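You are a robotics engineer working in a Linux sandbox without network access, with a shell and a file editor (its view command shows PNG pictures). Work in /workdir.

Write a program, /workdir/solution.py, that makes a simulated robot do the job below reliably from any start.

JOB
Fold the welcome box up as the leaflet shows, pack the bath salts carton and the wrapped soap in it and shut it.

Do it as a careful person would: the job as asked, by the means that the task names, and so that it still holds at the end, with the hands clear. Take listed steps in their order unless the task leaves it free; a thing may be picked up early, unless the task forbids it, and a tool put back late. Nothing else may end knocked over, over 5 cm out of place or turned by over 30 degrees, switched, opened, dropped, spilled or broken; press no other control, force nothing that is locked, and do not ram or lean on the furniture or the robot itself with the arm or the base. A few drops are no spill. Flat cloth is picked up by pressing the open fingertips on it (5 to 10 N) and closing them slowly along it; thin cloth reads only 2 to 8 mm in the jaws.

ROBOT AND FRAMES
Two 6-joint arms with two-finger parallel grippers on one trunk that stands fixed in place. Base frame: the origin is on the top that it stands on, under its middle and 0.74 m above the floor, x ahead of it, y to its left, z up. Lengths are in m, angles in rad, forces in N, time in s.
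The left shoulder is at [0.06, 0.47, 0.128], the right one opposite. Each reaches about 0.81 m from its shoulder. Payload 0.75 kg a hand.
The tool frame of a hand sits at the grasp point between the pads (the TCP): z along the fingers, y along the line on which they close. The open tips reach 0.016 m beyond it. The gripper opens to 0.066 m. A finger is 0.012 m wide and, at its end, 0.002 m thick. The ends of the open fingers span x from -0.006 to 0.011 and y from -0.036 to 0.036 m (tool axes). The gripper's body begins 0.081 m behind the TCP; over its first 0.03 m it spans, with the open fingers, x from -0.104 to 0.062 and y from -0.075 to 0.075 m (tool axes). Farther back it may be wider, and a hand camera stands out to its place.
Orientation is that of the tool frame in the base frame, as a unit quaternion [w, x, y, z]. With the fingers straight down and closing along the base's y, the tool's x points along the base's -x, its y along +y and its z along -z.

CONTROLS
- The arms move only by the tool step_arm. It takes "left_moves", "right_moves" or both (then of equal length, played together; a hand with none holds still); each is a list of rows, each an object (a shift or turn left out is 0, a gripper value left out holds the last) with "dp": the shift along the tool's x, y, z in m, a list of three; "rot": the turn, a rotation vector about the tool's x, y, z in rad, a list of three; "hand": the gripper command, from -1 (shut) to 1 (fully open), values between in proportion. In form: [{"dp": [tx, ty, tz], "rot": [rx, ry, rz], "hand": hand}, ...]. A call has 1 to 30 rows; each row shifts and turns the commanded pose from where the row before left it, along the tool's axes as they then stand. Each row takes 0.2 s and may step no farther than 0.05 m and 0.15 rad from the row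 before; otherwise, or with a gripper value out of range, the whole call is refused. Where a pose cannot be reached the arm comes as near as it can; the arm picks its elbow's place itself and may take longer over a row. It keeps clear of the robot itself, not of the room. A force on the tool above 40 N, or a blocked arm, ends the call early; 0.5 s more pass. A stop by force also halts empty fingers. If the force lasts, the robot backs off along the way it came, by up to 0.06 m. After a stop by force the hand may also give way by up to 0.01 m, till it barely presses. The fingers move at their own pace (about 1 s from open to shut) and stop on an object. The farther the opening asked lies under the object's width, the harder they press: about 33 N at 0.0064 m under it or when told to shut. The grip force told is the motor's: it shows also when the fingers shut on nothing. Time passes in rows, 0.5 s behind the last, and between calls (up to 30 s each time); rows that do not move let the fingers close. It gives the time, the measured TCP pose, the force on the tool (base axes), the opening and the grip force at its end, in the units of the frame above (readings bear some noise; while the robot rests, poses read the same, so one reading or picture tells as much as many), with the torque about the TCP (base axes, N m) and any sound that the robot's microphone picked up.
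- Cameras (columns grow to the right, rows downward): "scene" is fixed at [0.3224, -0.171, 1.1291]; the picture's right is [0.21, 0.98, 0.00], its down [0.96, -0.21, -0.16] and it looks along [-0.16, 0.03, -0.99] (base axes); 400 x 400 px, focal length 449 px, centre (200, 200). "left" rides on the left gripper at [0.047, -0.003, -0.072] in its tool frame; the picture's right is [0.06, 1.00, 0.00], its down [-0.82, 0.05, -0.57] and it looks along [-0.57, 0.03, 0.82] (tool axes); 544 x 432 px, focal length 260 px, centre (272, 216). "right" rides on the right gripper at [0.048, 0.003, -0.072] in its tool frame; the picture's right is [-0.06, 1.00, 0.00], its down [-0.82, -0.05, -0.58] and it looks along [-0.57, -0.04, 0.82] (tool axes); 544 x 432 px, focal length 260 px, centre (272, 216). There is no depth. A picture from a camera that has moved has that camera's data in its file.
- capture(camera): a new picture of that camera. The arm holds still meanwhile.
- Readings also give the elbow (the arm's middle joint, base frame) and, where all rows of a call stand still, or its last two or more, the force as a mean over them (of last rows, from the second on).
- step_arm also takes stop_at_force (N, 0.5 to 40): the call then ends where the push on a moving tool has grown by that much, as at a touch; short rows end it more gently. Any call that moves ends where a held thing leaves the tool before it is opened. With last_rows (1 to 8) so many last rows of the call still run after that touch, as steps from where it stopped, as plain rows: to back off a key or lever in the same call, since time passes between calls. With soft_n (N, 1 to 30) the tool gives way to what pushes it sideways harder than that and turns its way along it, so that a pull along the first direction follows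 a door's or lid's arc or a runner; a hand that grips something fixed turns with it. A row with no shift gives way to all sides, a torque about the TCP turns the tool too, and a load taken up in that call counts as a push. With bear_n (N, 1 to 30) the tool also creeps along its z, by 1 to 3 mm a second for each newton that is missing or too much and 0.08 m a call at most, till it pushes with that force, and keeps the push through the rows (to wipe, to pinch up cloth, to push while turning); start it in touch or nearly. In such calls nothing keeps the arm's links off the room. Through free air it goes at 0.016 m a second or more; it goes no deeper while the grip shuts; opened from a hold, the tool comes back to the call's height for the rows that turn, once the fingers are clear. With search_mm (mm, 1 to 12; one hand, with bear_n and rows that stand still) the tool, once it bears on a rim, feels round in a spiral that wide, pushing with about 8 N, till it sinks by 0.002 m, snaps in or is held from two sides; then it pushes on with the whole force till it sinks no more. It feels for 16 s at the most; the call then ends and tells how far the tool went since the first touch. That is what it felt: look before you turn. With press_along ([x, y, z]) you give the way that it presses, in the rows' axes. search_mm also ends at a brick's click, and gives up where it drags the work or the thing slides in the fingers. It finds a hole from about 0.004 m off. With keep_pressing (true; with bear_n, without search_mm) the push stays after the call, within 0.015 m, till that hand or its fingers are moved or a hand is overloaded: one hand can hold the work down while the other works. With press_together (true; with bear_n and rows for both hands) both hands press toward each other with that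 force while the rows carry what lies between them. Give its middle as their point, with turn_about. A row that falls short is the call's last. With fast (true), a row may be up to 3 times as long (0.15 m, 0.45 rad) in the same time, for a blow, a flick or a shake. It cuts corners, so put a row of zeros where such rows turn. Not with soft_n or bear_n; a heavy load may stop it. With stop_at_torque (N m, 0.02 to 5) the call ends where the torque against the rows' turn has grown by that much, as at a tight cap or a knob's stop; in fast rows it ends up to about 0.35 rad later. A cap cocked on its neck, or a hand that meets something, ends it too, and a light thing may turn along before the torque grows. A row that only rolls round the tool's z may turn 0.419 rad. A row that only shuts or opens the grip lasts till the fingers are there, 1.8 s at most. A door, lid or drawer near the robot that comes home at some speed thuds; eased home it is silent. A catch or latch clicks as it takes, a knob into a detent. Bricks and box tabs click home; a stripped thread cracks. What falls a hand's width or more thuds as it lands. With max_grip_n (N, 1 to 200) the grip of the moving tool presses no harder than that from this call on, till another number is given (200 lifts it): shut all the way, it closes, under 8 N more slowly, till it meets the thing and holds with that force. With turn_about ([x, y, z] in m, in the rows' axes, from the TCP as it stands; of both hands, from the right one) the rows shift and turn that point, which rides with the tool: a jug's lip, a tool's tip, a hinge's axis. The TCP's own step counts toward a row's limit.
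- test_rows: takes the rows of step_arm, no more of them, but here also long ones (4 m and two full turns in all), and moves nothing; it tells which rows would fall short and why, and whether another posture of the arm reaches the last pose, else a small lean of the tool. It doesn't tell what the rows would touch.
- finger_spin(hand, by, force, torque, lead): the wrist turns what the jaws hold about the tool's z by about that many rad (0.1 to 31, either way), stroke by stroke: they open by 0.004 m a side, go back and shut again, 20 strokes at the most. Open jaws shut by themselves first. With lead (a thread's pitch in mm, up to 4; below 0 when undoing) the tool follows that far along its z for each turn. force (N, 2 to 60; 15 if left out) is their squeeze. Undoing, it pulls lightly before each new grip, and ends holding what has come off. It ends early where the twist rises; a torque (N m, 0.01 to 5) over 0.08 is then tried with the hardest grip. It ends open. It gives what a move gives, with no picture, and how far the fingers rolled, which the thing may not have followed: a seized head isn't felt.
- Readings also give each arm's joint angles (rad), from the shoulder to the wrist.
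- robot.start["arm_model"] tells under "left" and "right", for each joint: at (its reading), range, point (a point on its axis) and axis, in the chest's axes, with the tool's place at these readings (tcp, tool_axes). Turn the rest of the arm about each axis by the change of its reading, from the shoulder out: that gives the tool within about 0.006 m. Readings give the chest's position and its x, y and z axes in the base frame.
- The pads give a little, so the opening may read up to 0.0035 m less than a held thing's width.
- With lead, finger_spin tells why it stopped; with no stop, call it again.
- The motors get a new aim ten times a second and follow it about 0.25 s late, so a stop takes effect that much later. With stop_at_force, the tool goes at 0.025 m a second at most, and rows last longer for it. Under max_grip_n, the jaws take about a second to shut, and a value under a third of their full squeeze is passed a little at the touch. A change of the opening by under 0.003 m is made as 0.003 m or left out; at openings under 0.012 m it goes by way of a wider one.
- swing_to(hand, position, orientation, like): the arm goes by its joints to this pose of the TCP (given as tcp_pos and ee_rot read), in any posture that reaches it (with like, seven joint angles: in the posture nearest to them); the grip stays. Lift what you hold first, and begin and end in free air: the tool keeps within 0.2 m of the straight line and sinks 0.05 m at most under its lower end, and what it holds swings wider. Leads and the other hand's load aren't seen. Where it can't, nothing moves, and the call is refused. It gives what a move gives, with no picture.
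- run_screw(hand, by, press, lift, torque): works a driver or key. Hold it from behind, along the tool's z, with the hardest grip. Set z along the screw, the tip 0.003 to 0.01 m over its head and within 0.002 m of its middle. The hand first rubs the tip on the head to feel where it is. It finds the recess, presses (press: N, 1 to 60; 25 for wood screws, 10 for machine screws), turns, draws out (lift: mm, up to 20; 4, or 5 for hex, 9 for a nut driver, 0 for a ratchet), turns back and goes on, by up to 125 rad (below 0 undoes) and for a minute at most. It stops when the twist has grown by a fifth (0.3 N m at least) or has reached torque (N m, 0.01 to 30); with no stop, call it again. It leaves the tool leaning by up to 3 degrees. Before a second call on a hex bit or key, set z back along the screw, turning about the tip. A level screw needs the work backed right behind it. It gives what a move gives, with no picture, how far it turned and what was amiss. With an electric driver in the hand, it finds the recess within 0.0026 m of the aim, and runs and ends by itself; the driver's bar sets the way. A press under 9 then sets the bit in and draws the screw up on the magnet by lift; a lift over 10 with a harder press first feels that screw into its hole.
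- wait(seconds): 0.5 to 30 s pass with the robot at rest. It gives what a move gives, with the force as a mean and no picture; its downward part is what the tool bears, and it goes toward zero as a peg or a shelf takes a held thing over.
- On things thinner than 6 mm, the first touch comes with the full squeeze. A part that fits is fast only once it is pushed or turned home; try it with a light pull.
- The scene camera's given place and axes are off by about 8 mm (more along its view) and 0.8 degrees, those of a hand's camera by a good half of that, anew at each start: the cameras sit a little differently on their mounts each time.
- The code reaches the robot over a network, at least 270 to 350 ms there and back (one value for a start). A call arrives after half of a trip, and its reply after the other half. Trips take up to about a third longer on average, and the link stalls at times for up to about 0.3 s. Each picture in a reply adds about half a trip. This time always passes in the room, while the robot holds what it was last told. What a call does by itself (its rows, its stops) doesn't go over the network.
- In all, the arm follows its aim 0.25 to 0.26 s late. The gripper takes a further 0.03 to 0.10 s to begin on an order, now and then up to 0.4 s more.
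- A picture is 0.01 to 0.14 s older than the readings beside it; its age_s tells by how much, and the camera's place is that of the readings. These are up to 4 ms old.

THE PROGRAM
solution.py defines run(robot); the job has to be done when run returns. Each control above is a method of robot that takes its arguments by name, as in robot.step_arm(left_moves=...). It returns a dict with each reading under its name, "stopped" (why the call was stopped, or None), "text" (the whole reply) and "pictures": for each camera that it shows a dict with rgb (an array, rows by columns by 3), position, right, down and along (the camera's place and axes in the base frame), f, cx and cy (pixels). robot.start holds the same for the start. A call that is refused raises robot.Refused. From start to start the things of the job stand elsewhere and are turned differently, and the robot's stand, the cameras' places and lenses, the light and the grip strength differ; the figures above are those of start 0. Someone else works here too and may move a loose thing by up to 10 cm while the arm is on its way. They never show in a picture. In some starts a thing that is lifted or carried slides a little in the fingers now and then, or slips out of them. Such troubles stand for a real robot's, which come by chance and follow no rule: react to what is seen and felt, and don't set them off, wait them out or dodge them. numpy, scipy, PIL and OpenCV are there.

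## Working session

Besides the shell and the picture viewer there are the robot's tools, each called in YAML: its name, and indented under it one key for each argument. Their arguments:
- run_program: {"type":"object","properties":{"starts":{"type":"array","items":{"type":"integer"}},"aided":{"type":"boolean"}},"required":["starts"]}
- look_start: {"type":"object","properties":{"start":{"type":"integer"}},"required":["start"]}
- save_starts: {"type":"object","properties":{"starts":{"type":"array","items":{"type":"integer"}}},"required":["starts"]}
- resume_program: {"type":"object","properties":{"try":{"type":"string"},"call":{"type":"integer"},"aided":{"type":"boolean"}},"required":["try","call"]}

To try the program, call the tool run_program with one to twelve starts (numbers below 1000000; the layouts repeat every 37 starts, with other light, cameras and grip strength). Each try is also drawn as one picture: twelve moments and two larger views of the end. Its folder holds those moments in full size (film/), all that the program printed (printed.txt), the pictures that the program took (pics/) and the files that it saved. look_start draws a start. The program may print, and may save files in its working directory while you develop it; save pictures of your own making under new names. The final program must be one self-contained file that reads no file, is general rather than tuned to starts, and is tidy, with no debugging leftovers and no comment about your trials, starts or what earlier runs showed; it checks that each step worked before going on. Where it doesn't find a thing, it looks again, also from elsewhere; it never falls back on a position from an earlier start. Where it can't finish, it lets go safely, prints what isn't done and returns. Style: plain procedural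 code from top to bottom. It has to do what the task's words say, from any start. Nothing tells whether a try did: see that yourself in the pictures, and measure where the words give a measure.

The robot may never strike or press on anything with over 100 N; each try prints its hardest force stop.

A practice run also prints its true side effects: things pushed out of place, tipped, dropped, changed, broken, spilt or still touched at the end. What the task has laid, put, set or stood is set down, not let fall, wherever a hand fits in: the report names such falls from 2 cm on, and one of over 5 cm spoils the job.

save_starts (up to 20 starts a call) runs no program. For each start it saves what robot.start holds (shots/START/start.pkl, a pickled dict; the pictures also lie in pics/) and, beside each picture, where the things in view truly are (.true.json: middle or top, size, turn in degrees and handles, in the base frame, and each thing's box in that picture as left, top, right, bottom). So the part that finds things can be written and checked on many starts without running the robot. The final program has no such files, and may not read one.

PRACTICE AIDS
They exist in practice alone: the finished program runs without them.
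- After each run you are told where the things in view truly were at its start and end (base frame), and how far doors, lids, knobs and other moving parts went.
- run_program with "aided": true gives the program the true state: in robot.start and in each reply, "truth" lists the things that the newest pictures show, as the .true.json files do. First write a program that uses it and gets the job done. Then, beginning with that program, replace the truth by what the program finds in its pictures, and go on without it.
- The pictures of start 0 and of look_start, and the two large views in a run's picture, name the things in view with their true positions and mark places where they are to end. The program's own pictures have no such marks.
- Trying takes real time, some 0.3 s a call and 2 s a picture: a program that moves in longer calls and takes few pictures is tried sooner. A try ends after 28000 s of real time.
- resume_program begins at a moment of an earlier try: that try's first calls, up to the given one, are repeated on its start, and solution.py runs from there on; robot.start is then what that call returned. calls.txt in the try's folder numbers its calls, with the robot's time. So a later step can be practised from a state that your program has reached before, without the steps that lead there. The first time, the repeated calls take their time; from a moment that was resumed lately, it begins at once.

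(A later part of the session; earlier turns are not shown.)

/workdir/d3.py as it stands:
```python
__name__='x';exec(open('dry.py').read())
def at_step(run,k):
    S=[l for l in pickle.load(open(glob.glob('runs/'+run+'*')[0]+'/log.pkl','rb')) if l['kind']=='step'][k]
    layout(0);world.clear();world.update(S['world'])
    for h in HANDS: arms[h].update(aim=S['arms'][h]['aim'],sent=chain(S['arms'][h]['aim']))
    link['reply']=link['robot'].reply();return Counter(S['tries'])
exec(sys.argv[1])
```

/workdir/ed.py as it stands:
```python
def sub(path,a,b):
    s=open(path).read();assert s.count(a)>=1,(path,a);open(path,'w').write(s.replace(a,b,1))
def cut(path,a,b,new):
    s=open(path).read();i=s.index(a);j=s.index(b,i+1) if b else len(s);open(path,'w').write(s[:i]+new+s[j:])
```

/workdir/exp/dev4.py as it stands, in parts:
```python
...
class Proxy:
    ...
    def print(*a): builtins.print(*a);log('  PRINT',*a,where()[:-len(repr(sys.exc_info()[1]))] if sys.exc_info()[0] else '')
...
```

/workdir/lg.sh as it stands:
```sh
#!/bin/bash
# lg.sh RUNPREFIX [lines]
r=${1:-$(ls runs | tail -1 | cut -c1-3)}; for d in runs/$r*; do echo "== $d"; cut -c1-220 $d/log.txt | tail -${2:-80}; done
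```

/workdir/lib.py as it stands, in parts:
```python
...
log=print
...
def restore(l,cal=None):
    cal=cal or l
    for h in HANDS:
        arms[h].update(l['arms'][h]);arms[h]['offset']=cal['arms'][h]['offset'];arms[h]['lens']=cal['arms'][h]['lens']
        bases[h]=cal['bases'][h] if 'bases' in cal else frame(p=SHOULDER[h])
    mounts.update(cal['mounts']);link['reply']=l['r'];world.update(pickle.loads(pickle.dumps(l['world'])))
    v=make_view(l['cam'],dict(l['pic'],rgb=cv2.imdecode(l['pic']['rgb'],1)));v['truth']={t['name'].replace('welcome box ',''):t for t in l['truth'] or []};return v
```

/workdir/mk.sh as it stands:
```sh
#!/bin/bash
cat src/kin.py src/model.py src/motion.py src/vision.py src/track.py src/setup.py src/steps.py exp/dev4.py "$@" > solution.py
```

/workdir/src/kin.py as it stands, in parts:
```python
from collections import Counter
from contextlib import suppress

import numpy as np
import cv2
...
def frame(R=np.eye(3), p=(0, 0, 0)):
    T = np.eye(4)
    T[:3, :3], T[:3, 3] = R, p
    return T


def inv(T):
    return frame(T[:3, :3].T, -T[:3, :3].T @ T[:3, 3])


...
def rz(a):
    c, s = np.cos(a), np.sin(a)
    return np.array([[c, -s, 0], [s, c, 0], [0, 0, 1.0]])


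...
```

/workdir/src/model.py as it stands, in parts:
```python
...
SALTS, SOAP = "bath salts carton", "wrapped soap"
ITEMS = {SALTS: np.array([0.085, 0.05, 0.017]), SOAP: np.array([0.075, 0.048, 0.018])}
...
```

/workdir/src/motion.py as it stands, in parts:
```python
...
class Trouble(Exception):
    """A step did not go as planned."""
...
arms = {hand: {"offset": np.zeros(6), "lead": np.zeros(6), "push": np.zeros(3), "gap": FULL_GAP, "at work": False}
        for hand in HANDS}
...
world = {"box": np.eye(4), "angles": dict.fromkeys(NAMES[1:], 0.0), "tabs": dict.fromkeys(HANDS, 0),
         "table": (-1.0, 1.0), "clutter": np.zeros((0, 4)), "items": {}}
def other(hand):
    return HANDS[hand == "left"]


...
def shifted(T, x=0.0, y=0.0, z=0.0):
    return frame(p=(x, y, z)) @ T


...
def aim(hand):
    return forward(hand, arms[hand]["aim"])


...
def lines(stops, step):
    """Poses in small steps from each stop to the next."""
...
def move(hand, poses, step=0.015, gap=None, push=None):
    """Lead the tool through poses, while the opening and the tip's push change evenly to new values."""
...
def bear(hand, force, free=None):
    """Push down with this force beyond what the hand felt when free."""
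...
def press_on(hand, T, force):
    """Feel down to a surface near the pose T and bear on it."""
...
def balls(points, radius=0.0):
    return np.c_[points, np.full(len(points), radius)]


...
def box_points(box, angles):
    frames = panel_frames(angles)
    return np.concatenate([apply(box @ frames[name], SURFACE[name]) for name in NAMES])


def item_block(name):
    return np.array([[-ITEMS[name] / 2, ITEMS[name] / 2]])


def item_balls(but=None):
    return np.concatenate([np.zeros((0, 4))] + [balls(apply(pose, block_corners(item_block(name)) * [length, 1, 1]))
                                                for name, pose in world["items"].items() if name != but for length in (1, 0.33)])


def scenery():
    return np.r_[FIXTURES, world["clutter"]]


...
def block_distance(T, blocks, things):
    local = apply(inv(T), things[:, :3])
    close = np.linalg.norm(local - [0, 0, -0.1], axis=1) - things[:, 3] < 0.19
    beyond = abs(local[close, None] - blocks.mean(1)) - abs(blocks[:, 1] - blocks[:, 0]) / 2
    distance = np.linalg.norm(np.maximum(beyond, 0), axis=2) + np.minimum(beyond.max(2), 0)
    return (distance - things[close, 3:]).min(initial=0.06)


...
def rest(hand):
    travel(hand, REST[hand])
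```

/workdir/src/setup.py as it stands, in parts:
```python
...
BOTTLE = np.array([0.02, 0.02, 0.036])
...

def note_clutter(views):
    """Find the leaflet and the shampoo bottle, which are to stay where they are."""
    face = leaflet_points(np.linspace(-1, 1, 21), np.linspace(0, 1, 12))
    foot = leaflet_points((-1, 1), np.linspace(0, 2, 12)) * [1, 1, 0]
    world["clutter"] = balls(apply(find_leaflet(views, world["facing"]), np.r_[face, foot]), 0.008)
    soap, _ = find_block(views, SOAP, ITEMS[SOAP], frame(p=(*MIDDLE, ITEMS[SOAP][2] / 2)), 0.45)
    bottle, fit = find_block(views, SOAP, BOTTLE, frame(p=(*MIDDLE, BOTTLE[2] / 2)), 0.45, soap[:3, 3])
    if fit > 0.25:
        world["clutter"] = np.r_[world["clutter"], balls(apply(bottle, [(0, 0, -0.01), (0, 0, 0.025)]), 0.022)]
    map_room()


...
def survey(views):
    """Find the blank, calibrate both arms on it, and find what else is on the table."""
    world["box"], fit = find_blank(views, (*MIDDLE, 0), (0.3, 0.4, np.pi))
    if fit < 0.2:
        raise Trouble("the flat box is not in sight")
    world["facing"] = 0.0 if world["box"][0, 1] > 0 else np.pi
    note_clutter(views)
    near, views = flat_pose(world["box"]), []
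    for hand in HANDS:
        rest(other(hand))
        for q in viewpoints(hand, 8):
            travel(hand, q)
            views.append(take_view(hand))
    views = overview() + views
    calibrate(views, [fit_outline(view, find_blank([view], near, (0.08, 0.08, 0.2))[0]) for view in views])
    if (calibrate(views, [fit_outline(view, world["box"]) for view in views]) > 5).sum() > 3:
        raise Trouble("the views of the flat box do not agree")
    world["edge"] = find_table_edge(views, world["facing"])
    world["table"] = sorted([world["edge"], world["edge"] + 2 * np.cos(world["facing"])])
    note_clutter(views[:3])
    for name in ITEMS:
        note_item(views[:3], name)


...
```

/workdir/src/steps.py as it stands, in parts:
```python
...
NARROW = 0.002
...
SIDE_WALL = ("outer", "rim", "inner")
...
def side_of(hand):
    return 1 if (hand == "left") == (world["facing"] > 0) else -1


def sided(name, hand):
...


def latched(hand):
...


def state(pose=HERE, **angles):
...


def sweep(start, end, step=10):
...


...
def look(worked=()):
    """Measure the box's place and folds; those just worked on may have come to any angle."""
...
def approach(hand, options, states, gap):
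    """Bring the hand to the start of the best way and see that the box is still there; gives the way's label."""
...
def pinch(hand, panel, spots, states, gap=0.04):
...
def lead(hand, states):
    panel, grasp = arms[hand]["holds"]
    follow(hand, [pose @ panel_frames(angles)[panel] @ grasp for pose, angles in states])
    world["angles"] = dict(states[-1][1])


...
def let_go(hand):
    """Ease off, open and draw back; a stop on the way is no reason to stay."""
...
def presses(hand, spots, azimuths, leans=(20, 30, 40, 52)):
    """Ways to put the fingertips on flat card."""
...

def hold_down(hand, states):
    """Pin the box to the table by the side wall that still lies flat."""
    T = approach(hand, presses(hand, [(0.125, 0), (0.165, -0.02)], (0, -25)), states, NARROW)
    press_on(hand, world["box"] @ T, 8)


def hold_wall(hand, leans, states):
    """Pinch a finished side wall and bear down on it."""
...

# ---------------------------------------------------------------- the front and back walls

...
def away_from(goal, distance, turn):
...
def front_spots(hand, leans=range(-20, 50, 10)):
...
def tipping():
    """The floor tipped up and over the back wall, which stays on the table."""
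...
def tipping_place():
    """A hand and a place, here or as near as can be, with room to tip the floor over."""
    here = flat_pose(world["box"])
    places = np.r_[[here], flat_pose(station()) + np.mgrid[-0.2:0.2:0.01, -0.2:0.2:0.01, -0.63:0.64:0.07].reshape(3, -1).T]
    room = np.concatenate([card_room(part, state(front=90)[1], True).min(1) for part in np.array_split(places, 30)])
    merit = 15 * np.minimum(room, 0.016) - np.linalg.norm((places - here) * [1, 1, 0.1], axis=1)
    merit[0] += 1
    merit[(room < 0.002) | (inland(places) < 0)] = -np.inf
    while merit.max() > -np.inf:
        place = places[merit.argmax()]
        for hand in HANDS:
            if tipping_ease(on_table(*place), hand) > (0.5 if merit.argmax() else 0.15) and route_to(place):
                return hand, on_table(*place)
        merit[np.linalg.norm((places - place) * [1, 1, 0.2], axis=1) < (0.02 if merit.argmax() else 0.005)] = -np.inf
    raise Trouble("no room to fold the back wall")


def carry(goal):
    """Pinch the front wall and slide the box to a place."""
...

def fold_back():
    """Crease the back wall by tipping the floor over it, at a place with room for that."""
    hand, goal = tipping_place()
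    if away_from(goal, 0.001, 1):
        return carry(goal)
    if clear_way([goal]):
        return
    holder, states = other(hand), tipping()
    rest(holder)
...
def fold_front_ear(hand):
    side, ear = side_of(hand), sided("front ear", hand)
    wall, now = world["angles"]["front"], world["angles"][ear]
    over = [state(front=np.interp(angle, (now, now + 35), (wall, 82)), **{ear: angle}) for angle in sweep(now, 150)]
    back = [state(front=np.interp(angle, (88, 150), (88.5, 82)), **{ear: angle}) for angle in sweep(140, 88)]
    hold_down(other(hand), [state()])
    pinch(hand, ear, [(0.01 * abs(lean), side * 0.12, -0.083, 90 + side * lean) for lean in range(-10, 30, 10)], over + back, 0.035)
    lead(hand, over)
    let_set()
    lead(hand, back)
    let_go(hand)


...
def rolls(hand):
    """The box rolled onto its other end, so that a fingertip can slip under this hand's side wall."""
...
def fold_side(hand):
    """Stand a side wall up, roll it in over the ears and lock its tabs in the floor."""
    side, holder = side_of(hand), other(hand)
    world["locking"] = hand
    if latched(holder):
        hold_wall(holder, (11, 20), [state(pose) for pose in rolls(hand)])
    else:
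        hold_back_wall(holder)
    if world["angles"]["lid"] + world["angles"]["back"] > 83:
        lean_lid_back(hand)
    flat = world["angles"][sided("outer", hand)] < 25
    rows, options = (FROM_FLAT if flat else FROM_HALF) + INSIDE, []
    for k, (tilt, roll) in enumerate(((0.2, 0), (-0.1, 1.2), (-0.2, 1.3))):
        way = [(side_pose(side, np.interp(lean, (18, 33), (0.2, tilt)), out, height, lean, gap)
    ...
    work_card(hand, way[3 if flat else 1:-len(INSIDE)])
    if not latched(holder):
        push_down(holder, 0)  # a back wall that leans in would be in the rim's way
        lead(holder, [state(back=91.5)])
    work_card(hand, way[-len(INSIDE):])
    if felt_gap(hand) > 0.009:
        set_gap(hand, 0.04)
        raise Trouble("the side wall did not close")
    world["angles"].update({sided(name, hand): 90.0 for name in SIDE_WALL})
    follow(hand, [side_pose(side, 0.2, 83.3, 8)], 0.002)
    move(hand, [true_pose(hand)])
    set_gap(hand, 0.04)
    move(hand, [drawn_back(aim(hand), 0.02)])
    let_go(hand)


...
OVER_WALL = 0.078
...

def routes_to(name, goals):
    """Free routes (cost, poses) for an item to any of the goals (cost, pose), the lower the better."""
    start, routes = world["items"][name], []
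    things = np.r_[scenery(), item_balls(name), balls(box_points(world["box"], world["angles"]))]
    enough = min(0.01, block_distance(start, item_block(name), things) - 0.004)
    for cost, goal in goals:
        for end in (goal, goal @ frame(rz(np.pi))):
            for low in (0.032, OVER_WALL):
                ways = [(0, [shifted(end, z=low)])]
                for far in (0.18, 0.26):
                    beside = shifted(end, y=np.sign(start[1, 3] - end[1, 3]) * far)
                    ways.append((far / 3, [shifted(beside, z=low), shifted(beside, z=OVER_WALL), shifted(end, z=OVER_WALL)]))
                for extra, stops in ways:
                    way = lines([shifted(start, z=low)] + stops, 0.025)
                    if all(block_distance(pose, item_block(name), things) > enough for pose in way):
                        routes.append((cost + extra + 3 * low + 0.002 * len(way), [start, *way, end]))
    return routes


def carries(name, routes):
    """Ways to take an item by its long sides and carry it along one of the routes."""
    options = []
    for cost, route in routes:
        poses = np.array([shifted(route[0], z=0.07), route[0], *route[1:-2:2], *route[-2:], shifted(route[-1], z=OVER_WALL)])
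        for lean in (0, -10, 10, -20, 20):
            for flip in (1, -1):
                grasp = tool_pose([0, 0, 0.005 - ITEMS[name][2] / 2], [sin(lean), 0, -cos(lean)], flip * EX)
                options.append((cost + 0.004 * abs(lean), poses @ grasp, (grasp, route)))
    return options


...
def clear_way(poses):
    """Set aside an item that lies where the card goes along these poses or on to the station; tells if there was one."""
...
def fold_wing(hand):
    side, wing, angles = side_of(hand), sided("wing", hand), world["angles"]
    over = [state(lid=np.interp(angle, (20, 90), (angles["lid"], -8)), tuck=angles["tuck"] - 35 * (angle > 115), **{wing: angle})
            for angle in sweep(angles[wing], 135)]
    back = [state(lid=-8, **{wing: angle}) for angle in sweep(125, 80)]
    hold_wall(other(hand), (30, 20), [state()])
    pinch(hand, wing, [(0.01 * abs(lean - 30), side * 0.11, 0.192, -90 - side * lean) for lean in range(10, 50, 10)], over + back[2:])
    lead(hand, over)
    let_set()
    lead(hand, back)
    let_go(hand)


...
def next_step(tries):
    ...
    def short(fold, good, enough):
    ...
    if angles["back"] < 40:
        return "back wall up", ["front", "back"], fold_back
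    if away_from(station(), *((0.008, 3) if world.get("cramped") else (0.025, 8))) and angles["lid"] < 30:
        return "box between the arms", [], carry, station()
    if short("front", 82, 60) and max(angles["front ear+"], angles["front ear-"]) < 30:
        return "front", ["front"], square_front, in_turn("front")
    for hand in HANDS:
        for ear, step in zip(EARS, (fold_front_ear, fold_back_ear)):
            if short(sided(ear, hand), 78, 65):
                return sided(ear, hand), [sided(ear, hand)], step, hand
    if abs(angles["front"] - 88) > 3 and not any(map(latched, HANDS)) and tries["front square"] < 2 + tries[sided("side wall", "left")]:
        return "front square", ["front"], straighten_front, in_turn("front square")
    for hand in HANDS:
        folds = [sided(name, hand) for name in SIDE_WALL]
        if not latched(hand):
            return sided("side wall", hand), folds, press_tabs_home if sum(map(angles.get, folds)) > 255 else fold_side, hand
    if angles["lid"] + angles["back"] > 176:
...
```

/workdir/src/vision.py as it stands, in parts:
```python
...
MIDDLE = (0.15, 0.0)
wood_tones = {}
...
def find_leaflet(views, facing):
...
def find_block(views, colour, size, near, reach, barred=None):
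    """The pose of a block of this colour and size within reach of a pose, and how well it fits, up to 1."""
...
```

```bash
cd /workdir && ./lg.sh 067_start46 200 | head -32; cat show.py; cat lib.py; grep -E "\[" v/dry.txt | cut -c1-150
```

```text
== runs/067_start46
63 ready [0.238 0.017 1.568] edge 0.430 {'b': array([ 0.263, -0.167, -0.264]), 'w': array([ 0.053, -0.133,  0.176])}
63 #0 front wall up t=90 cpu=6 p22
81   look 0.52 (239,16,90) err(-0,-0,-0) F=0/0
81 #1 front wall up t=120 cpu=12 p27
99   look 0.53 (239,16,89) err(-0,-0,-0) F=0/0
99 #2 front wall up t=149 cpu=16 p32
109   ! ['stopped in row 9 (right hand): the force on the tool passed its limit at 50 N (the reading']
112   PRINT front wall up: stopped in row 9 (right hand): the force on the tool passed its limit at 50 N (the readings are from after the stop); the commanded pose is now the measured one do_job raise_front clear_way put
119   look 0.53 (239,16,89) err(-0,-0,-0) F=0/0
119 #3 front wall up t=192 cpu=19 p37
141   look 0.49 (358,-106,90) err(-2,-0,-0) F=3/0 be+=4/0 r-=3/-0 i-=-4/0
141 #4 front wall up t=224 cpu=23 p42
163   look 0.55 (370,-150,89) err(0,-0,0) F=2/0 i-=-5/0
163 #5 front wall up t=256 cpu=25 p47
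179   look 0.54 (370,-149,89) err(-0,1,-0) F=56/55 r+=-5/-0 i-=-4/0
179 #6 back wall up t=286 cpu=28 p52
217   look 0.51 (370,-150,89) err(1,0,-0) F=58 B=63 w+=4/1 i-=-4/0
217 #7 box between the arms t=357 cpu=33 p57
234   look 0.49 (260,-0,90) err(0,-1,0) i-=-4/0
234 #8 front left t=387 cpu=36 p62
271   look 0.52 (258,-1,91) err(-1,-1,-0) F=91/90 fe+=-11/-11 fe-=-11/-11 i-=-4/0
271 #9 front ear+ left t=442 cpu=39 p67
303   look 0.51 (258,-3,91) err(0,-0,-0) fe+=82/83 w+=6/1 i-=-4/0
303 #10 back ear+ left t=495 cpu=42 p72
332   look 0.53 (257,-4,91) err(0,-0,-0) be+=88/87 w+=6/1 i-=-4/0
332 #11 front ear- right t=544 cpu=45 p77
364   look 0.53 (258,-3,91) err(-0,-0,-0) w+=5/1 r+=-4/1 fe-=83/83 i-=-4/0
364 #12 back ear- right t=598 cpu=47 p82
393   look 0.55 (262,-1,92) err(0,-1,0) r+=-4/1 be-=89/89 i-=-4/0
393 #13 side wall+ left t=646 cpu=49 p87
430   ! ['stopped in row 1 (left hand): the held thing left the tool; the commanded pose is now the ']
import sys,pickle,glob,numpy as np,cv2
# show.py RUN cols scale idx...
d=sorted(glob.glob('runs/*'))[-1] if sys.argv[1]=='l' else glob.glob('runs/'+sys.argv[1]+'*')[0]
L=[l for l in pickle.load(open(d+'/log.pkl','rb')) if l['kind']=='pic']
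cols=int(sys.argv[2]);sc=float(sys.argv[3]);idx=[]
for a in sys.argv[4:]:
    if ':' in a: idx+=list(range(len(L)))[slice(*[int(x) if x else None for x in a.split(':')])]
    else: idx.append(int(a))
idx=[i for i in idx if i<len(L)] or range(len(L));ims=[]
for i in idx:
    l=L[i];im=l['pic']['rgb']
    if im.ndim==1: im=cv2.imdecode(im,1)
    if l['cam']!='scene': im=im[::-1,::-1]
    c=np.zeros((432,544,3),np.uint8);c[:im.shape[0],:im.shape[1]]=(255*(im/255.)**0.75).astype(np.uint8)
    c=cv2.resize(c,None,fx=sc,fy=sc,interpolation=cv2.INTER_AREA if sc<1 else cv2.INTER_CUBIC)
    cv2.putText(c,f"{i} {l['cam'][0]} {l['tag']}",(3,14),0,0.5,(255,255,0),1);ims.append(c)
while len(ims)%cols: ims.append(ims[0]*0)
cv2.imwrite('v/a.png',np.vstack([np.hstack(ims[r:r+cols]) for r in range(0,len(ims),cols)])[...,::-1])
from data import *
import time,sys
for f in ['src/kin.py','src/model.py','src/motion.py','src/vision.py','src/track.py','src/setup.py','src/steps.py','exp/dev4.py']:
    try: exec(compile(open(f).read(),f,'exec'))
    except FileNotFoundError: pass
log=print
def pics(run): return [l for l in pickle.load(open(glob.glob('runs/'+run)[0]+'/log.pkl','rb')) if l['kind']=='pic']
def restore(l,cal=None):
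    cal=cal or l
    for h in HANDS:
        arms[h].update(l['arms'][h]);arms[h]['offset']=cal['arms'][h]['offset'];arms[h]['lens']=cal['arms'][h]['lens']
        bases[h]=cal['bases'][h] if 'bases' in cal else frame(p=SHOULDER[h])
    mounts.update(cal['mounts']);link['reply']=l['r'];world.update(pickle.loads(pickle.dumps(l['world'])))
    v=make_view(l['cam'],dict(l['pic'],rgb=cv2.imdecode(l['pic']['rgb'],1)));v['truth']={t['name'].replace('welcome box ',''):t for t in l['truth'] or []};return v
1 RF[b 1,19] RF[w 32,22] RF(-2,-21,-110) RF FB(7,-15,-118) FB C(19,0,-90) SF fe be fe be S S P P w w T q q L | 1162s cpu 12
2 RF[b 32,22] RF[w 24,32] RF(-8,-19,-58) RF FB(8,-14,-114) FB C(19,0,-90) SF fe be fe be S S P P w w T q q L | 1259s cpu 15
3 RF[b 27,30] RF[w 2,21] RF(-2,-22,-115) RF FB(7,-15,-118) FB C(19,0,-90) SF fe be fe be S S P P w w T q q L | 1168s cpu 12
4 RF[w 0,-19] RF(38,23,103) RF FB C(26,0,90) SF fe be fe be S S P P w w T q q L | 1023s cpu 9
5 RF[b 34,24] RF[w 28,33] RF(-1,-23,-105) RF FB(7,-15,-118) FB C(19,0,-90) SF fe be fe be S S P P w w T q q L | 1243s cpu 12
6 RF[w 35,36] RF(-4,-19,-76) RF FB(8,-14,-114) FB C(19,0,-90) SF fe be fe be S S P P w w T q q L | 1195s cpu 10
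7 RF[b 14,-25] RF[w -2,-19] RF(34,14,110) RF FB C(26,0,90) SF fe be fe be S S P P w w T q q L | 1061s cpu 9
8 RF[b 4,26] RF[w 32,22] RF(-7,-20,-61) RF FB(8,-14,-114) FB C(19,0,-90) SF fe be fe be S S P P w w T q q L | 1263s cpu 13
9 RF[b 26,-32] RF[w -1,-19] RF(38,2,90) RF FB C(26,0,90) SF fe be fe be S S P P w w T q q L | 1049s cpu 12
10 RF[b 5,22] RF[w 33,23] RF(-3,-21,-127) RF FB(8,-14,-118) FB C(19,0,-90) SF fe be fe be S S P P w w T q q L | 1154s cpu 11
11 RF[b 25,30] RF[w 35,37] RF(-1,-22,-118) RF FB(7,-15,-118) FB C(19,0,-90) SF fe be fe be S S P P w w T q q L | 1184s cpu 11
12 RF[w 2,-21] RF(32,3,98) RF FB(34,5,98) FB C(26,0,90) SF fe be fe be S S P P w w T q q L | 1064s cpu 9
13 RF[b 22,-32] RF[w -1,-24] RF(33,2,56) RF FB C(26,0,90) SF fe be fe be S S P P w w T q q L | 1045s cpu 8
14 RF[b 32,27] RF[w 29,39] RF(-6,-18,-65) RF FB(8,-14,-114) FB C(19,0,-90) SF fe be fe be S S P P w w T q q L | 1219s cpu 9
16 RF[b -0,-19] RF(31,10,111) RF FB(33,10,110) FB C(26,0,90) SF fe be fe be S S P P w w T q q L | 1050s cpu 7
17 RF[b 13,-26] RF[w -1,-18] RF(30,16,77) RF FB C(26,0,90) SF fe be fe be S S P P w w T q q L | 1058s cpu 10
18 RF[b 1,20] RF[w 33,23] RF(-2,-21,-96) RF FB(7,-15,-118) FB C(19,0,-90) SF fe be fe be S S P P w w T q q L | 1232s cpu 10
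19 RF[b 24,-32] RF[w 12,-22] RF(37,17,119) RF FB C(26,0,90) SF fe be fe be S S P P w w T q q L | 1053s cpu 8
20 RF[w 32,24] RF(-1,-21,-125) RF FB(7,-15,-118) FB C(19,0,-90) SF fe be fe be S S P P w w T q q L | 1130s cpu 8
21 RF[b 21,31] RF[w 33,24] RF(-1,-22,-119) RF FB(7,-15,-118) FB C(19,0,-90) SF fe be fe be S S P P w w T q q L | 1163s cpu 10
22 RF[b 33,22] RF(-2,-21,-124) RF FB(7,-15,-118) FB C(19,0,-90) SF fe be fe be S S P P w w T q q L | 1148s cpu 9
23 RF[w -3,-19] RF(37,2,119) RF FB C(26,0,90) SF fe be fe be S S P P w w T q q L | 1033s cpu 7
24 RF[b 32,22] RF[w 25,31] RF(-2,-20,-89) RF FB(7,-15,-118) FB C(19,0,-90) SF fe be fe be S S P P w w T q q L | 1226s cpu 10
25 RF[b 1,25] RF[w 24,32] RF(-6,-20,-59) RF FB(8,-14,-114) FB C(19,0,-90) SF fe be fe be S S P P w w T q q L | 1190s cpu 10
26 RF[b 22,33] RF[w 32,24] RF(-3,-21,-85) RF FB(8,-14,-114) FB C(19,0,-90) SF fe be fe be S S P P w w T q q L | 1225s cpu 12
27 RF[b 34,23] RF[w 30,34] RF(-8,-19,-58) RF FB(8,-14,-114) FB C(19,0,-90) SF fe be fe be S S P P w w T q q L | 1266s cpu 13
28 RF[b 2,23] RF[w 32,23] RF(-2,-22,-95) RF FB(6,-15,-118) FB C(18,0,-90) SF fe be fe be S S P P w w T q q L | 1232s cpu 12
29 RF[b 1,20] RF[w 30,26] RF(-1,-24,-108) RF FB(8,-14,-114) FB C(18,0,-90) SF fe be fe be S S P P w w T q q L | 1251s cpu 11
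30 RF[b 6,26] RF[w 31,23] RF(-5,-21,-124) RF FB(6,-14,-118) FB C(18,0,-90) SF fe be fe be S S P P w w T q q L | 1194s cpu 11
31 RF[b 34,23] RF[w 24,31] RF(-2,-21,-89) RF FB(7,-15,-118) FB C(19,0,-90) SF fe be fe be S S P P w w T q q L | 1245s cpu 12
32 RF[b 4,21] RF[w 32,24] RF(-1,-20,-111) RF FB(7,-15,-118) FB C(19,0,-90) SF fe be fe be S S P P w w T q q L | 1178s cpu 11
33 RF[b 1,18] RF[w 34,24] RF(-2,-21,-113) RF FB(7,-15,-118) FB C(19,0,-90) SF fe be fe be S S P P w w T q q L | 1170s cpu 11
35 RF[w 22,31] RF(-1,-20,-87) RF FB(8,-14,-114) FB C(19,0,-90) SF fe be fe be S S P P w w T q q L | 1143s cpu 9
36 RF[b 35,30] RF[w 22,32] RF(-4,-19,-73) RF FB(8,-14,-114) FB C(19,0,-90) SF fe be fe be S S P P w w T q q L | 1222s cpu 11
```

```bash
cd /workdir && cat > tb1.py <<'E'
exec(open('lib.py').read())
for d in sorted(glob.glob('runs/06[3-9]*')+glob.glob('runs/05[6]*')):
    try: L=pickle.load(open(d+'/log.pkl','rb'))
    except Exception: continue
    P=[l for l in L if l['kind']=='pic'];S=[l for l in L if l['kind']=='step']
    if not S or len(P)<22 or P[0]['tag']!='': continue
    wood_tones.clear();wood_tones.update(S[0]['wood'])
    V=[restore(l,S[0]) for l in P[3:22]]
    world.update(S[0]['world'])
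    tr={}
    for v in V: tr.update(v['truth'])
    sh=[t for k,t in tr.items() if 'sham' in k]
    o=[]
    for views in (V[-3:],V):
        t=time.time()
        soap,f0=find_block(views,SOAP,ITEMS[SOAP],frame(p=(*MIDDLE,ITEMS[SOAP][2]/2)),0.45)
        b,f=find_block(views,SOAP,BOTTLE,frame(p=(*MIDDLE,BOTTLE[2]/2)),0.45,soap[:3,3])
        o.append('soap %s %.2f bottle %s %.2f (%.1fs)'%(soap[:2,3].round(3),f0,b[:2,3].round(3),f,time.time()-t))
    print(d[5:],np.round(sh[0]['centre'][:2],3) if sh else None,*o)
print(sh)
E
python3 tb1.py; python3 show.py 067_start46 3 0.8 19 20 21
```

```text
056_start12 None soap [ 0.015 -0.173] 0.67 bottle [-0.134 -0.34 ] 0.53 (1.2s) soap [ 0.014 -0.174] 0.68 bottle [-0.135 -0.343] 0.53 (5.9s)
056_start9 None soap [ 0.052 -0.133] 0.65 bottle [-0.086 -0.294] 0.61 (1.1s) soap [ 0.055 -0.133] 0.63 bottle [-0.087 -0.296] 0.58 (5.4s)
067_start40 [0.44 0.25] soap [0.322 0.091] 0.62 bottle [0.43  0.256] 0.55 (1.0s) soap [0.322 0.091] 0.57 bottle [0.43  0.256] 0.54 (5.9s)
067_start42 [0.44 0.25] soap [0.342 0.003] 0.62 bottle [0.435 0.247] 0.59 (1.0s) soap [0.342 0.002] 0.61 bottle [0.439 0.246] 0.55 (5.6s)
067_start44 None soap [ 0.038 -0.16 ] 0.71 bottle [-0.137 -0.349] 0.65 (1.0s) soap [ 0.038 -0.161] 0.69 bottle [-0.143 -0.351] 0.53 (5.8s)
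067_start46 None soap [ 0.053 -0.132] 0.71 bottle [-0.324 -0.474] 0.00 (1.1s) soap [ 0.055 -0.134] 0.60 bottle [-0.084 -0.296] 0.57 (5.7s)
067_start50 None soap [ 0.105 -0.209] 0.71 bottle [-0.185 -0.295] 0.63 (1.0s) soap [ 0.105 -0.209] 0.71 bottle [-0.187 -0.293] 0.58 (5.8s)
067_start67 [0.39 0.3 ] soap [0.31  0.086] 0.61 bottle [0.381 0.297] 0.61 (1.2s) soap [0.311 0.083] 0.66 bottle [0.384 0.297] 0.63 (5.7s)
067_start70 [0.44 0.25] soap [0.377 0.151] 0.63 bottle [0.441 0.246] 0.67 (0.9s) soap [0.377 0.151] 0.55 bottle [0.443 0.243] 0.56 (5.6s)
[{'name': 'guest shampoo miniature', 'centre': [0.44, 0.25, 0.028], 'size': [0.024, 0.024, 0.055], 'yaw': 171.0, 'tilt': 0, 'foot_top_z': [0.0, 0.055]}]
```

View /workdir/v/a.png

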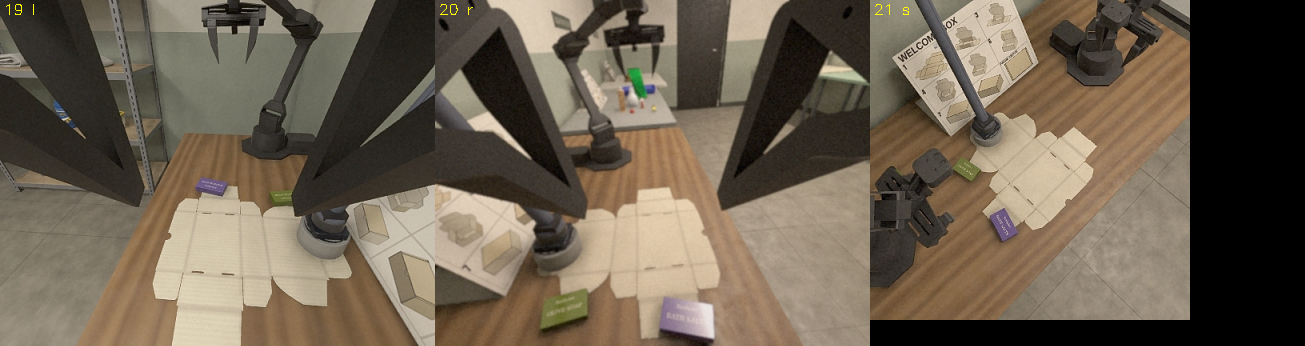

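```bash
cd /workdir && ./lg.sh 067_start40 200 | grep -v "held thing" | sed -n 16,70p | cut -c1-170;  ./lg.sh 067_start50 200 | grep -v "held thing" | sed -n 12,42p | cut -c1-170
```

```text
207   look 0.52 (76,-158,-117) err(-1,0,0) F=57/57 B=65 r+=6/1
207 #7 box between the arms t=328 cpu=35 p57
232   look 0.49 (190,-2,-90) err(-0,0,1)
232 #8 front left t=374 cpu=38 p62
269   look 0.52 (190,-3,-90) err(-1,-0,0) F=90/91 fe+=-14/-14 fe-=-14/-14
269 #9 front ear- left t=428 cpu=41 p67
301   look 0.50 (190,-4,-91) err(-1,-1,0) F=86/87 fe-=83/83
301 #10 back ear- left t=480 cpu=44 p72
330   look 0.52 (190,-6,-91) err(-1,-1,0) be-=86/84
330 #11 front ear+ right t=528 cpu=48 p77
363   look 0.52 (190,-6,-90) err(-1,-0,0) fe+=80/82
363 #12 back ear+ right t=581 cpu=51 p82
394   look 0.53 (190,-6,-90) err(-0,-0,0) be+=86/86
394 #13 side wall- left t=632 cpu=53 p87
437   ! ['heard: click, click']
454   look 0.54 (210,7,-105) err(-0,-1,0) B=86 L=-9 be+=74/75 o+=4 fe-=90/90 be-=90 o-=90/90 r-=90/88 i-=90/93
454 #14 box between the arms t=723 cpu=55 p92
472   look 0.54 (188,-1,-90) err(-1,-1,-0)
472 #15 front ear+ right t=749 cpu=57 p97
504   look 0.52 (178,5,-83) err(-1,0,-0) fe+=81/81
504 #16 back ear+ right t=797 cpu=59 p102
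518   PRINT back ear+: no room for the right hand do_job fold_back_ear push_over approach 
526   look 0.53 (177,5,-83) err(-1,-1,0) be+=74/75
526 #17 box between the arms t=823 cpu=61 p107
544   look 0.53 (188,0,-89) err(-1,-1,0)
544 #18 side wall+ right t=849 cpu=63 p112
578   ! ['heard: click, click']
594   look 0.55 (185,1,-89) err(-0,-1,0) fe+=90/90 be+=90/90 o+=90/90 r+=90/88 i+=90/93
594 #19 bath salts carton packed bath salts carton t=920 cpu=65 p117
618   look 0.56 (185,1,-90) err(-0,-1,0) w-=5/1
618 #20 wrapped soap packed wrapped soap t=956 cpu=66 p122
641   look 0.57 (186,1,-90) err(-1,-1,0) w+=5/1 w-=5/1
641 #21 wing crease- left t=995 cpu=68 p127
670   look 0.58 (186,-0,-89) err(0,-0,1) L=-9/-10 w-=75/74
670 #22 wing crease+ right t=1041 cpu=70 p132
699   look 0.58 (186,-1,-90) err(-0,-1,0) L=-8/-9 w+=74/74
699 #23 tuck left t=1087 cpu=71 p137
733   look 0.59 (185,-3,-89) err(-0,-1,0) L=-6/-8 T=68/68
733 #24 wing- left t=1139 cpu=73 p142
778   look 0.59 (185,-3,-89) err(-1,-1,1) L=-9/-10 w-=99/98
778 #25 wing+ right t=1200 cpu=74 p147
821   look 0.60 (185,-3,-89) err(-0,-1,1) L=-10/-11 w+=96/97
821 #26 lid shut left t=1260 cpu=76 p152
870   look 0.64 (185,-2,-89) err(0,-1,-0) L=88/91 T=88/88 w-=90/98
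870 #27 end t=1328 cpu=78 p157
156   look 0.55 (311,0,55) err(0,1,0) F=55/55
156 #5 back wall up t=233 cpu=20 p47
172   look 0.56 (311,-1,58) err(0,1,0) F=55/55 B=-0
172 #6 back wall up t=261 cpu=24 p52
211   look 0.55 (313,-0,59) err(1,0,1) F=58 B=65
211 #7 box between the arms t=334 cpu=27 p57
227   look 0.53 (262,-1,90) err(1,0,0)
227 #8 front left t=361 cpu=29 p62
264   look 0.55 (261,-0,91) err(1,0,1) F=92/90 fe+=-13/-11 fe-=-13/-11
264 #9 front ear+ left t=414 cpu=31 p67
295   look 0.56 (259,0,91) err(1,-0,0) fe+=82/83 r-=-3/1
295 #10 back ear+ left t=466 cpu=32 p72
309   FORCE left [-2.6, 18.0, 10.0]
321   look 0.60 (272,-24,86) err(2,-0,0) B=73 be+=51/50
321 #11 box between the arms t=510 cpu=34 p77
337   look 0.58 (261,-0,90) err(1,-0,-0)
337 #12 back ear+ left t=534 cpu=36 p82
366   look 0.57 (261,-1,90) err(1,0,1) B=65 be+=84/84
366 #13 front ear- right t=581 cpu=38 p87
399   look 0.57 (262,-1,90) err(1,-0,0) fe-=82/83
399 #14 back ear- right t=635 cpu=40 p92
428   look 0.58 (261,-0,90) err(1,-0,0) be-=86/85
428 #15 side wall+ left t=684 cpu=42 p97
483   look 0.56 (263,0,91) err(1,0,0) B=83 L=-2 T=-3/0 fe+=86/90 be+=84/90 o+=90/90 r+=95/84 i+=90/96
483 #16 side wall+ left t=770 cpu=44 p102
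496   ! ['heard: click, click']
506   look 0.56 (262,2,92) err(1,0,1) be+=90/90 o+=90/90 r+=90/92 i+=90/88 i-=-2/-0
506 #17 side wall- right t=800 cpu=45 p107
538   ! ['heard: click, click']
554   look 0.57 (264,2,92) err(1,-0,1) fe-=90/90 o-=90/90 r-=90/88 i-=90/92
554 #18 bath salts carton packed bath salts carton t=869 cpu=47 p112
```

```bash
cd /workdir && cat mv.py; python3 mv.py 067_start50 296 316; python3 mv.py 067_start40 424 450; python3 d3.py "
t=at_step('067_start50',10);print({k:round(v) for k,v in world['angles'].items()})"; ls runs/067_start50*/ runs/067_start50*/film | head -40
```

```text
# mv.py RUN a b : tip places (box frame), forces for calls a..b
exec(open('lib.py').read())
L=pickle.load(open(glob.glob('runs/'+sys.argv[1]+'*')[0]+'/log.pkl','rb'));a,b=int(sys.argv[2]),int(sys.argv[3]);prev={}
for l in L:
    if 'world' in l and l['n']<=b: S=l;bases.update(l['bases'])
    if l['kind']=='move':
        if a<=l['n']<=b:
            s=''
            for h in HANDS:
                if h in prev and np.allclose(prev[h][0],l['aim'][h]) and abs(prev[h][1]-l['r'][h+'_finger_gap'])<5e-4 and np.linalg.norm(prev[h][2]-l['r'][h+'_contact_force'])<4: continue
                link['reply']=l['r'];arms[h]['offset']=S['arms'][h]['offset'];B=inv(S['world']['box']);T=B@true_pose(h);A=B@forward(h,l['aim'][h])
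                s+=' %s tip(%.0f,%.0f,%.0f) e(%.0f,%.0f,%.0f) F(%.0f,%.0f,%.0f) g%.1f/%.0f'%(h[0],*apply(T,TIP)*1e3,*(apply(T,TIP)-apply(A,TIP))*1e3,*B[:3,:3]@l['r'][h+'_contact_force'],l['r'][h+'_finger_gap']*1e3,l['r'][h+'_grasp_force'])
            print(l['n'],'%.0f'%l['r']['time'],l['name'][:2],s)
        prev={h:(l['aim'][h],l['r'][h+'_finger_gap'],np.array(l['r'][h+'_contact_force'])) for h in HANDS}
296 470 st  r tip(-148,-86,216) e(1,-1,1) F(-1,2,-1) g2.0/0
297 472 sw  r tip(-121,2,53) e(-1,-1,-1) F(3,-3,-1) g2.0/0
300 475 st  r tip(-121,2,14) e(-1,-0,2) F(1,-0,1) g2.0/0
301 476 st  r tip(-120,2,9) e(0,-0,1) F(1,-1,1) g2.0/0
302 477 st  r tip(-120,3,7) e(0,0,0) F(0,-1,1) g2.0/0
303 478 st  r tip(-120,3,5) e(0,1,-0) F(1,1,1) g2.0/0
304 479 st  r tip(-120,3,5) e(0,1,1) F(-0,-1,1) g2.0/0
305 480 st  r tip(-119,3,4) e(1,1,1) F(-1,-1,4) g2.0/0
306 481 st  r tip(-119,3,4) e(0,1,0) F(-1,1,14) g2.0/0
307 483 st  l tip(145,-89,222) e(-0,-0,7) F(-1,-1,-1) g1.5/0
308 486 sw  l tip(153,71,47) e(-0,-0,-0) F(-1,-2,-2) g1.5/0
309 491 st  l tip(63,31,28) e(11,-12,-1) F(18,2,10) g0.5/0 r tip(-128,-7,4) e(-8,-10,0) F(-8,-2,14) g2.0/0
310 495 wa 
311 498 st  l tip(108,36,33) e(1,1,0) F(-2,-2,-2) g1.5/0 r tip(-127,-7,4) e(-8,-9,-0) F(-5,-2,12) g2.0/0
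312 500 st  l tip(141,13,73) e(0,-2,2) F(-0,-0,-2) g1.5/0
313 501 st  r tip(-121,2,6) e(-1,-0,-2) F(-1,0,-2) g2.0/0
314 502 st  r tip(-137,-5,58) e(0,0,-2) F(0,0,-2) g2.0/0
315 504 st  l tip(141,13,75) e(0,-2,4) F(-0,-1,-2) g65.5/0
316 506 sw  l tip(147,-86,215) e(0,-1,-0) F(2,2,-2) g65.5/0
424 684 st  l tip(-92,-13,86) e(-1,0,0) F(-3,-0,-0) g55.1/0
425 686 st  l tip(-79,-12,79) e(0,1,0) F(-4,-1,0) g55.1/0
426 687 st  l tip(-72,-12,67) e(-0,1,1) F(-4,-0,0) g58.1/0
427 688 st  r tip(84,24,30) e(1,2,3) F(3,0,5) g1.0/27
428 689 st  r tip(84,25,31) e(0,2,2) F(1,1,0) g1.0/27
429 690 st  l tip(-69,-12,53) e(-0,1,1) F(-4,-1,0) g58.1/0
430 692 st  l tip(-65,-12,41) e(1,1,2) F(-3,-1,-0) g53.1/0
431 693 st  l tip(-67,-11,30) e(0,2,2) F(-3,-1,2) g46.2/0
432 694 st  l tip(-73,-10,21) e(-1,3,2) F(-6,-1,2) g31.4/2
433 696 st  l tip(-78,-12,18) e(0,1,1) F(-4,-1,1) g21.1/1
434 698 st  l tip(-82,-13,18) e(-1,0,1) F(3,0,0) g15.8/17
435 699 st  l tip(-83,-14,20) e(0,-1,-1) F(3,1,-1) g9.9/0
436 700 st  l tip(-83,-14,21) e(0,-1,-1) F(2,0,0) g6.3/5
437 703 st  l tip(-83,-13,12) e(0,-0,4) F(-2,-1,9) g6.3/7
438 704 st  l tip(-84,-13,12) e(-1,0,-0) F(-0,0,0) g5.9/7
439 705 st  l tip(-84,-13,12) e(-1,0,0) F(0,-0,-2) g39.9/0
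440 707 st  l tip(-82,-17,32) e(1,0,0) F(0,0,-3) g39.9/0
441 708 st  l tip(-84,-30,86) e(-0,-2,0) F(1,0,-2) g39.9/0
442 709 st  r tip(80,25,33) e(-3,1,4) F(1,0,-1) g32.0/0
443 711 st  r tip(84,-14,72) e(0,-1,2) F(0,1,-3) g32.0/0
444 712 st  l tip(-83,-30,88) e(-0,-2,2) F(1,-0,-2) g66.0/0
445 714 sw  l tip(-110,-57,157) e(-0,1,-1) F(4,0,1) g66.0/0
446 716 sw  l tip(-147,-84,215) e(1,1,-0) F(2,1,2) g66.0/0
447 717 st  r tip(83,-14,74) e(-1,-2,3) F(-2,-0,-2) g66.0/0
448 718 sw  r tip(128,-11,120) e(0,-2,-0) F(-3,-1,-1) g66.0/0
449 720 sw  r tip(139,-43,196) e(-1,-0,-1) F(0,0,-1) g66.0/0
450 722 sw  r tip(165,-85,286) e(-1,-1,-1) F(1,0,-1) g66.0/0
{'front': 88, 'back': 66, 'lid': 6, 'tuck': 4, 'front ear+': 82, 'back ear+': 2, 'wing+': 4, 'outer+': 0, 'rim+': 2, 'inner+': -2, 'front ear-': -13, 'back ear-': 1, 'wing-': 4, 'outer-': 4, 'rim-': -3, 'inner-': -2}
runs/067_start50/:
calls.txt
film
film.png
log.pkl
log.txt
pics
printed.txt
solution.py

runs/067_start50/film:
00_0s.png
01_74s.png
02_135s.png
03_225s.png
04_368s.png
05_467s.png
06_542s.png
07_643s.png
08_771s.png
09_808s.png
10_880s.png
11_899s.png
```

```bash
cd /workdir && cp -r src old/src_ctx8a && python3 - <<'E'
from ed import *
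S='src/steps.py'
cut(S,'def hold_down(hand, states):','# ---------------------------------------------------------------- the front and back walls','''def hold_down(hand, states, leans=(30, 20)):
    """Pin the box to the table by this hand's side wall: press on it while it lies flat, pinch it once it stands."""
    side = side_of(hand)
    if latched(hand):
        spots = [(0.1 * k, side * (0.113 + lean / 7500), -lean / 1200, 90 + side * (90 - lean)) for k, lean in enumerate(leans)]
        pinch(hand, sided("outer", hand), spots, states, 0.032)
        bear(hand, 7)
    else:
        T = approach(hand, presses(hand, [(0.125, 0), (0.165, -0.02)], (0, -25)), states, NARROW)
        press_on(hand, world["box"] @ T, 8)


''')
s=open(S).read().replace('hold_wall(other(hand), (30, 20), [state()])','hold_down(other(hand), [state()])');open(S,'w').write(s)
sub(S,'hold_wall(holder, (11, 20), [state(pose) for pose in rolls(hand)])','hold_down(holder, [state(pose) for pose in rolls(hand)], (11, 20))')
sub(S,'short(sided(ear, hand), 78, 65)','short(sided(ear, hand), 72, 62)')
sub(S,'''    world["angles"].update({sided(name, hand): 90.0 for name in SIDE_WALL})
''','''    world["angles"].update({sided(name, hand): 90.0 for name in SIDE_WALL})
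    if not latched(holder):
        let_go(holder)
''')
cut(S,'def routes_to(','def carries(','''def routes_to(name, goals):
    """Free routes (cost, poses) for an item to any of the goals (cost, pose), the lower the better."""
    start, routes = world["items"][name], []
    things = np.r_[scenery(), item_balls(name), balls(box_points(world["box"], world["angles"]))]
    side = np.sign((inv(world["box"]) @ start)[0, 3])

    def room(poses):
        return min(block_distance(pose, item_block(name), things) for pose in poses)

    for (cost, goal), turn, low in product(goals, (0, np.pi), (0.032, OVER_WALL)):
        end = goal @ frame(rz(turn))
        above = shifted(end, z=OVER_WALL)
        ways = [(0, [shifted(end, z=low)])]
        for far, forward_by in ((0.18, 0.02), (0.26, 0.02), (0.2, 0.05)):
            beside = shifted(end, *world["box"][:3, :3] @ [side * far, -forward_by, 0])
            ways.append((far / 3, [shifted(beside, z=low), shifted(beside, z=OVER_WALL), above]))
        for extra, stops in ways:
            way = lines([shifted(start, z=low)] + stops, 0.025)
            if room(way) > min(0.01, room([start, above]) - 0.005):
                routes.append((cost + extra + 3 * low + 0.002 * len(way), [start, *way, end]))
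    return routes


''')
sub('src/kin.py','from contextlib import suppress\n','from contextlib import suppress\nfrom itertools import product\n')
sub(S,'''    merit[0] += 1
''','''    merit[0] += 0.03
''')
cut(S,'def fold_back():','    panel, grasp = arms[hand]["holds"]\n    swept','''def steer(hand, goal):
    """Shift the pinched box until it is seen at a place close by."""
    for _ in range(3):
        if away_from(goal, 0.003, 1):
            move(hand, [goal @ inv(world["box"]) @ aim(hand)], 0.005)
            world["box"] = goal
            look()
    if away_from(goal, 0.008, 3):
        raise Trouble("the box does not follow the %s hand" % hand)


def fold_back():
    """Crease the back wall by tipping the floor over it, at a place with room for that."""
    hand, goal = tipping_place()
    if away_from(goal, 0.03, 8):
        return carry(goal)
    if clear_way([world["box"], goal]):
        return
    holder, states, there = other(hand), tipping(), inv(world["box"]) @ goal
    rest(holder)
    pinch(hand, "front", front_spots(hand), [state()] + [(there @ pose, angles) for pose, angles in states[::4]], 0.035)
    lead(hand, [state(front=angle) for angle in sweep(world["angles"]["front"], 90, 6)])
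    steer(hand, goal)
''')
S='src/setup.py'
sub(S,'''def note_clutter(views):
    """Find the leaflet and the shampoo bottle, which are to stay where they are."""''','''def note_clutter(views):
    """Find the leaflet (in the first three views) and the shampoo bottle, which are to stay where they are."""''')
sub(S,'find_leaflet(views, world','find_leaflet(views[:3], world')
sub(S,'note_clutter(views[:3])','note_clutter(views)')
E
grep -n "hold_wall" src/*.py; cat dr.sh; ./dr.sh - $(seq 0 36) > v/dry.txt; grep -v " L |" v/dry.txt; grep -E "^(30|33|12|9|4|29) " v/dry.txt;python3 d3.py "
for r in ('067_start44','067_start46','067_start50'):
    t=at_step(r,-2);pack(SALTS);print('ok')
for r,k in (('067_start67',-1),('067_start67',6),('067_start67',5),('067_start70',-1),('067_start70',-2)):
    t=at_step(r,k)
    world['angles']={k:(v if k=='front' else 0.) for k,v in world['angles'].items()}
    h,g=tipping_place();p=flat_pose(g);print(flat_pose(world['box']),h,p,card_room(p[None],state(front=90)[1],True),tipping_ease(g,h))
"
```

```text
#!/bin/bash
export OMP_NUM_THREADS=1 OPENBLAS_NUM_THREADS=1; st=$1; shift; echo $@ | xargs -n 1 -P 2 python3 dry.py $st 2>&1 | cut -c1-230
4 RF[w 0,-19] RF(38,23,103) RF FB C(26,0,90) SF fe be fe be S S P P w w T q q L | 1023s cpu 11
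9 RF[b 26,-32] RF[w -1,-19] RF(38,2,90) RF FB C(26,0,90) SF fe be fe be S S P P w w T q q L | 1050s cpu 17
12 RF[w 2,-21] RF(32,3,98) RF FB(34,5,98) C(26,0,90) SF fe be fe be S S P P w w T q q L | 1053s cpu 13
29 RF[b 1,20] RF[w 30,26] RF(-1,-24,-108) RF FB(8,-14,-114) FB C(18,0,-90) SF fe be fe be S S P P w w T q q L | 1251s cpu 17
30 RF[b 6,26] RF[w 31,23] RF(-5,-21,-124) RF FB(6,-14,-118) FB C(18,0,-90) SF fe be fe be S S P P w w T q q L | 1194s cpu 15
33 RF[b 1,18] RF[w 34,24] RF(-2,-21,-113) RF FB(7,-15,-118) FB C(19,0,-90) SF fe be fe be S S P P w w T q q L | 1169s cpu 15
ok
ok
ok
[ 0.054 -0.183 -2.049] right [ 0.047 -0.17  -1.991] [[0.003 0.008]] 0.9293623026279767
[ 0.055 -0.17  -2.137] right [ 0.057 -0.14  -2.061] [[0.007 0.004]] 0.607508331380924
[-0.054 -0.211 -2.117] right [ 0.047 -0.17  -1.991] [[0.003 0.008]] 0.9289406228137791
[ 0.08  -0.201 -1.788] right [ 0.09  -0.14  -1.921] [[0.02  0.042]] 0.9228607677249673
[-0.003 -0.237 -1.939] right [ 0.07  -0.15  -2.061] [[0.023 0.065]] 0.6564223478501158
```

```bash
cd /workdir && ./mk.sh
```

```text
(no output)
```

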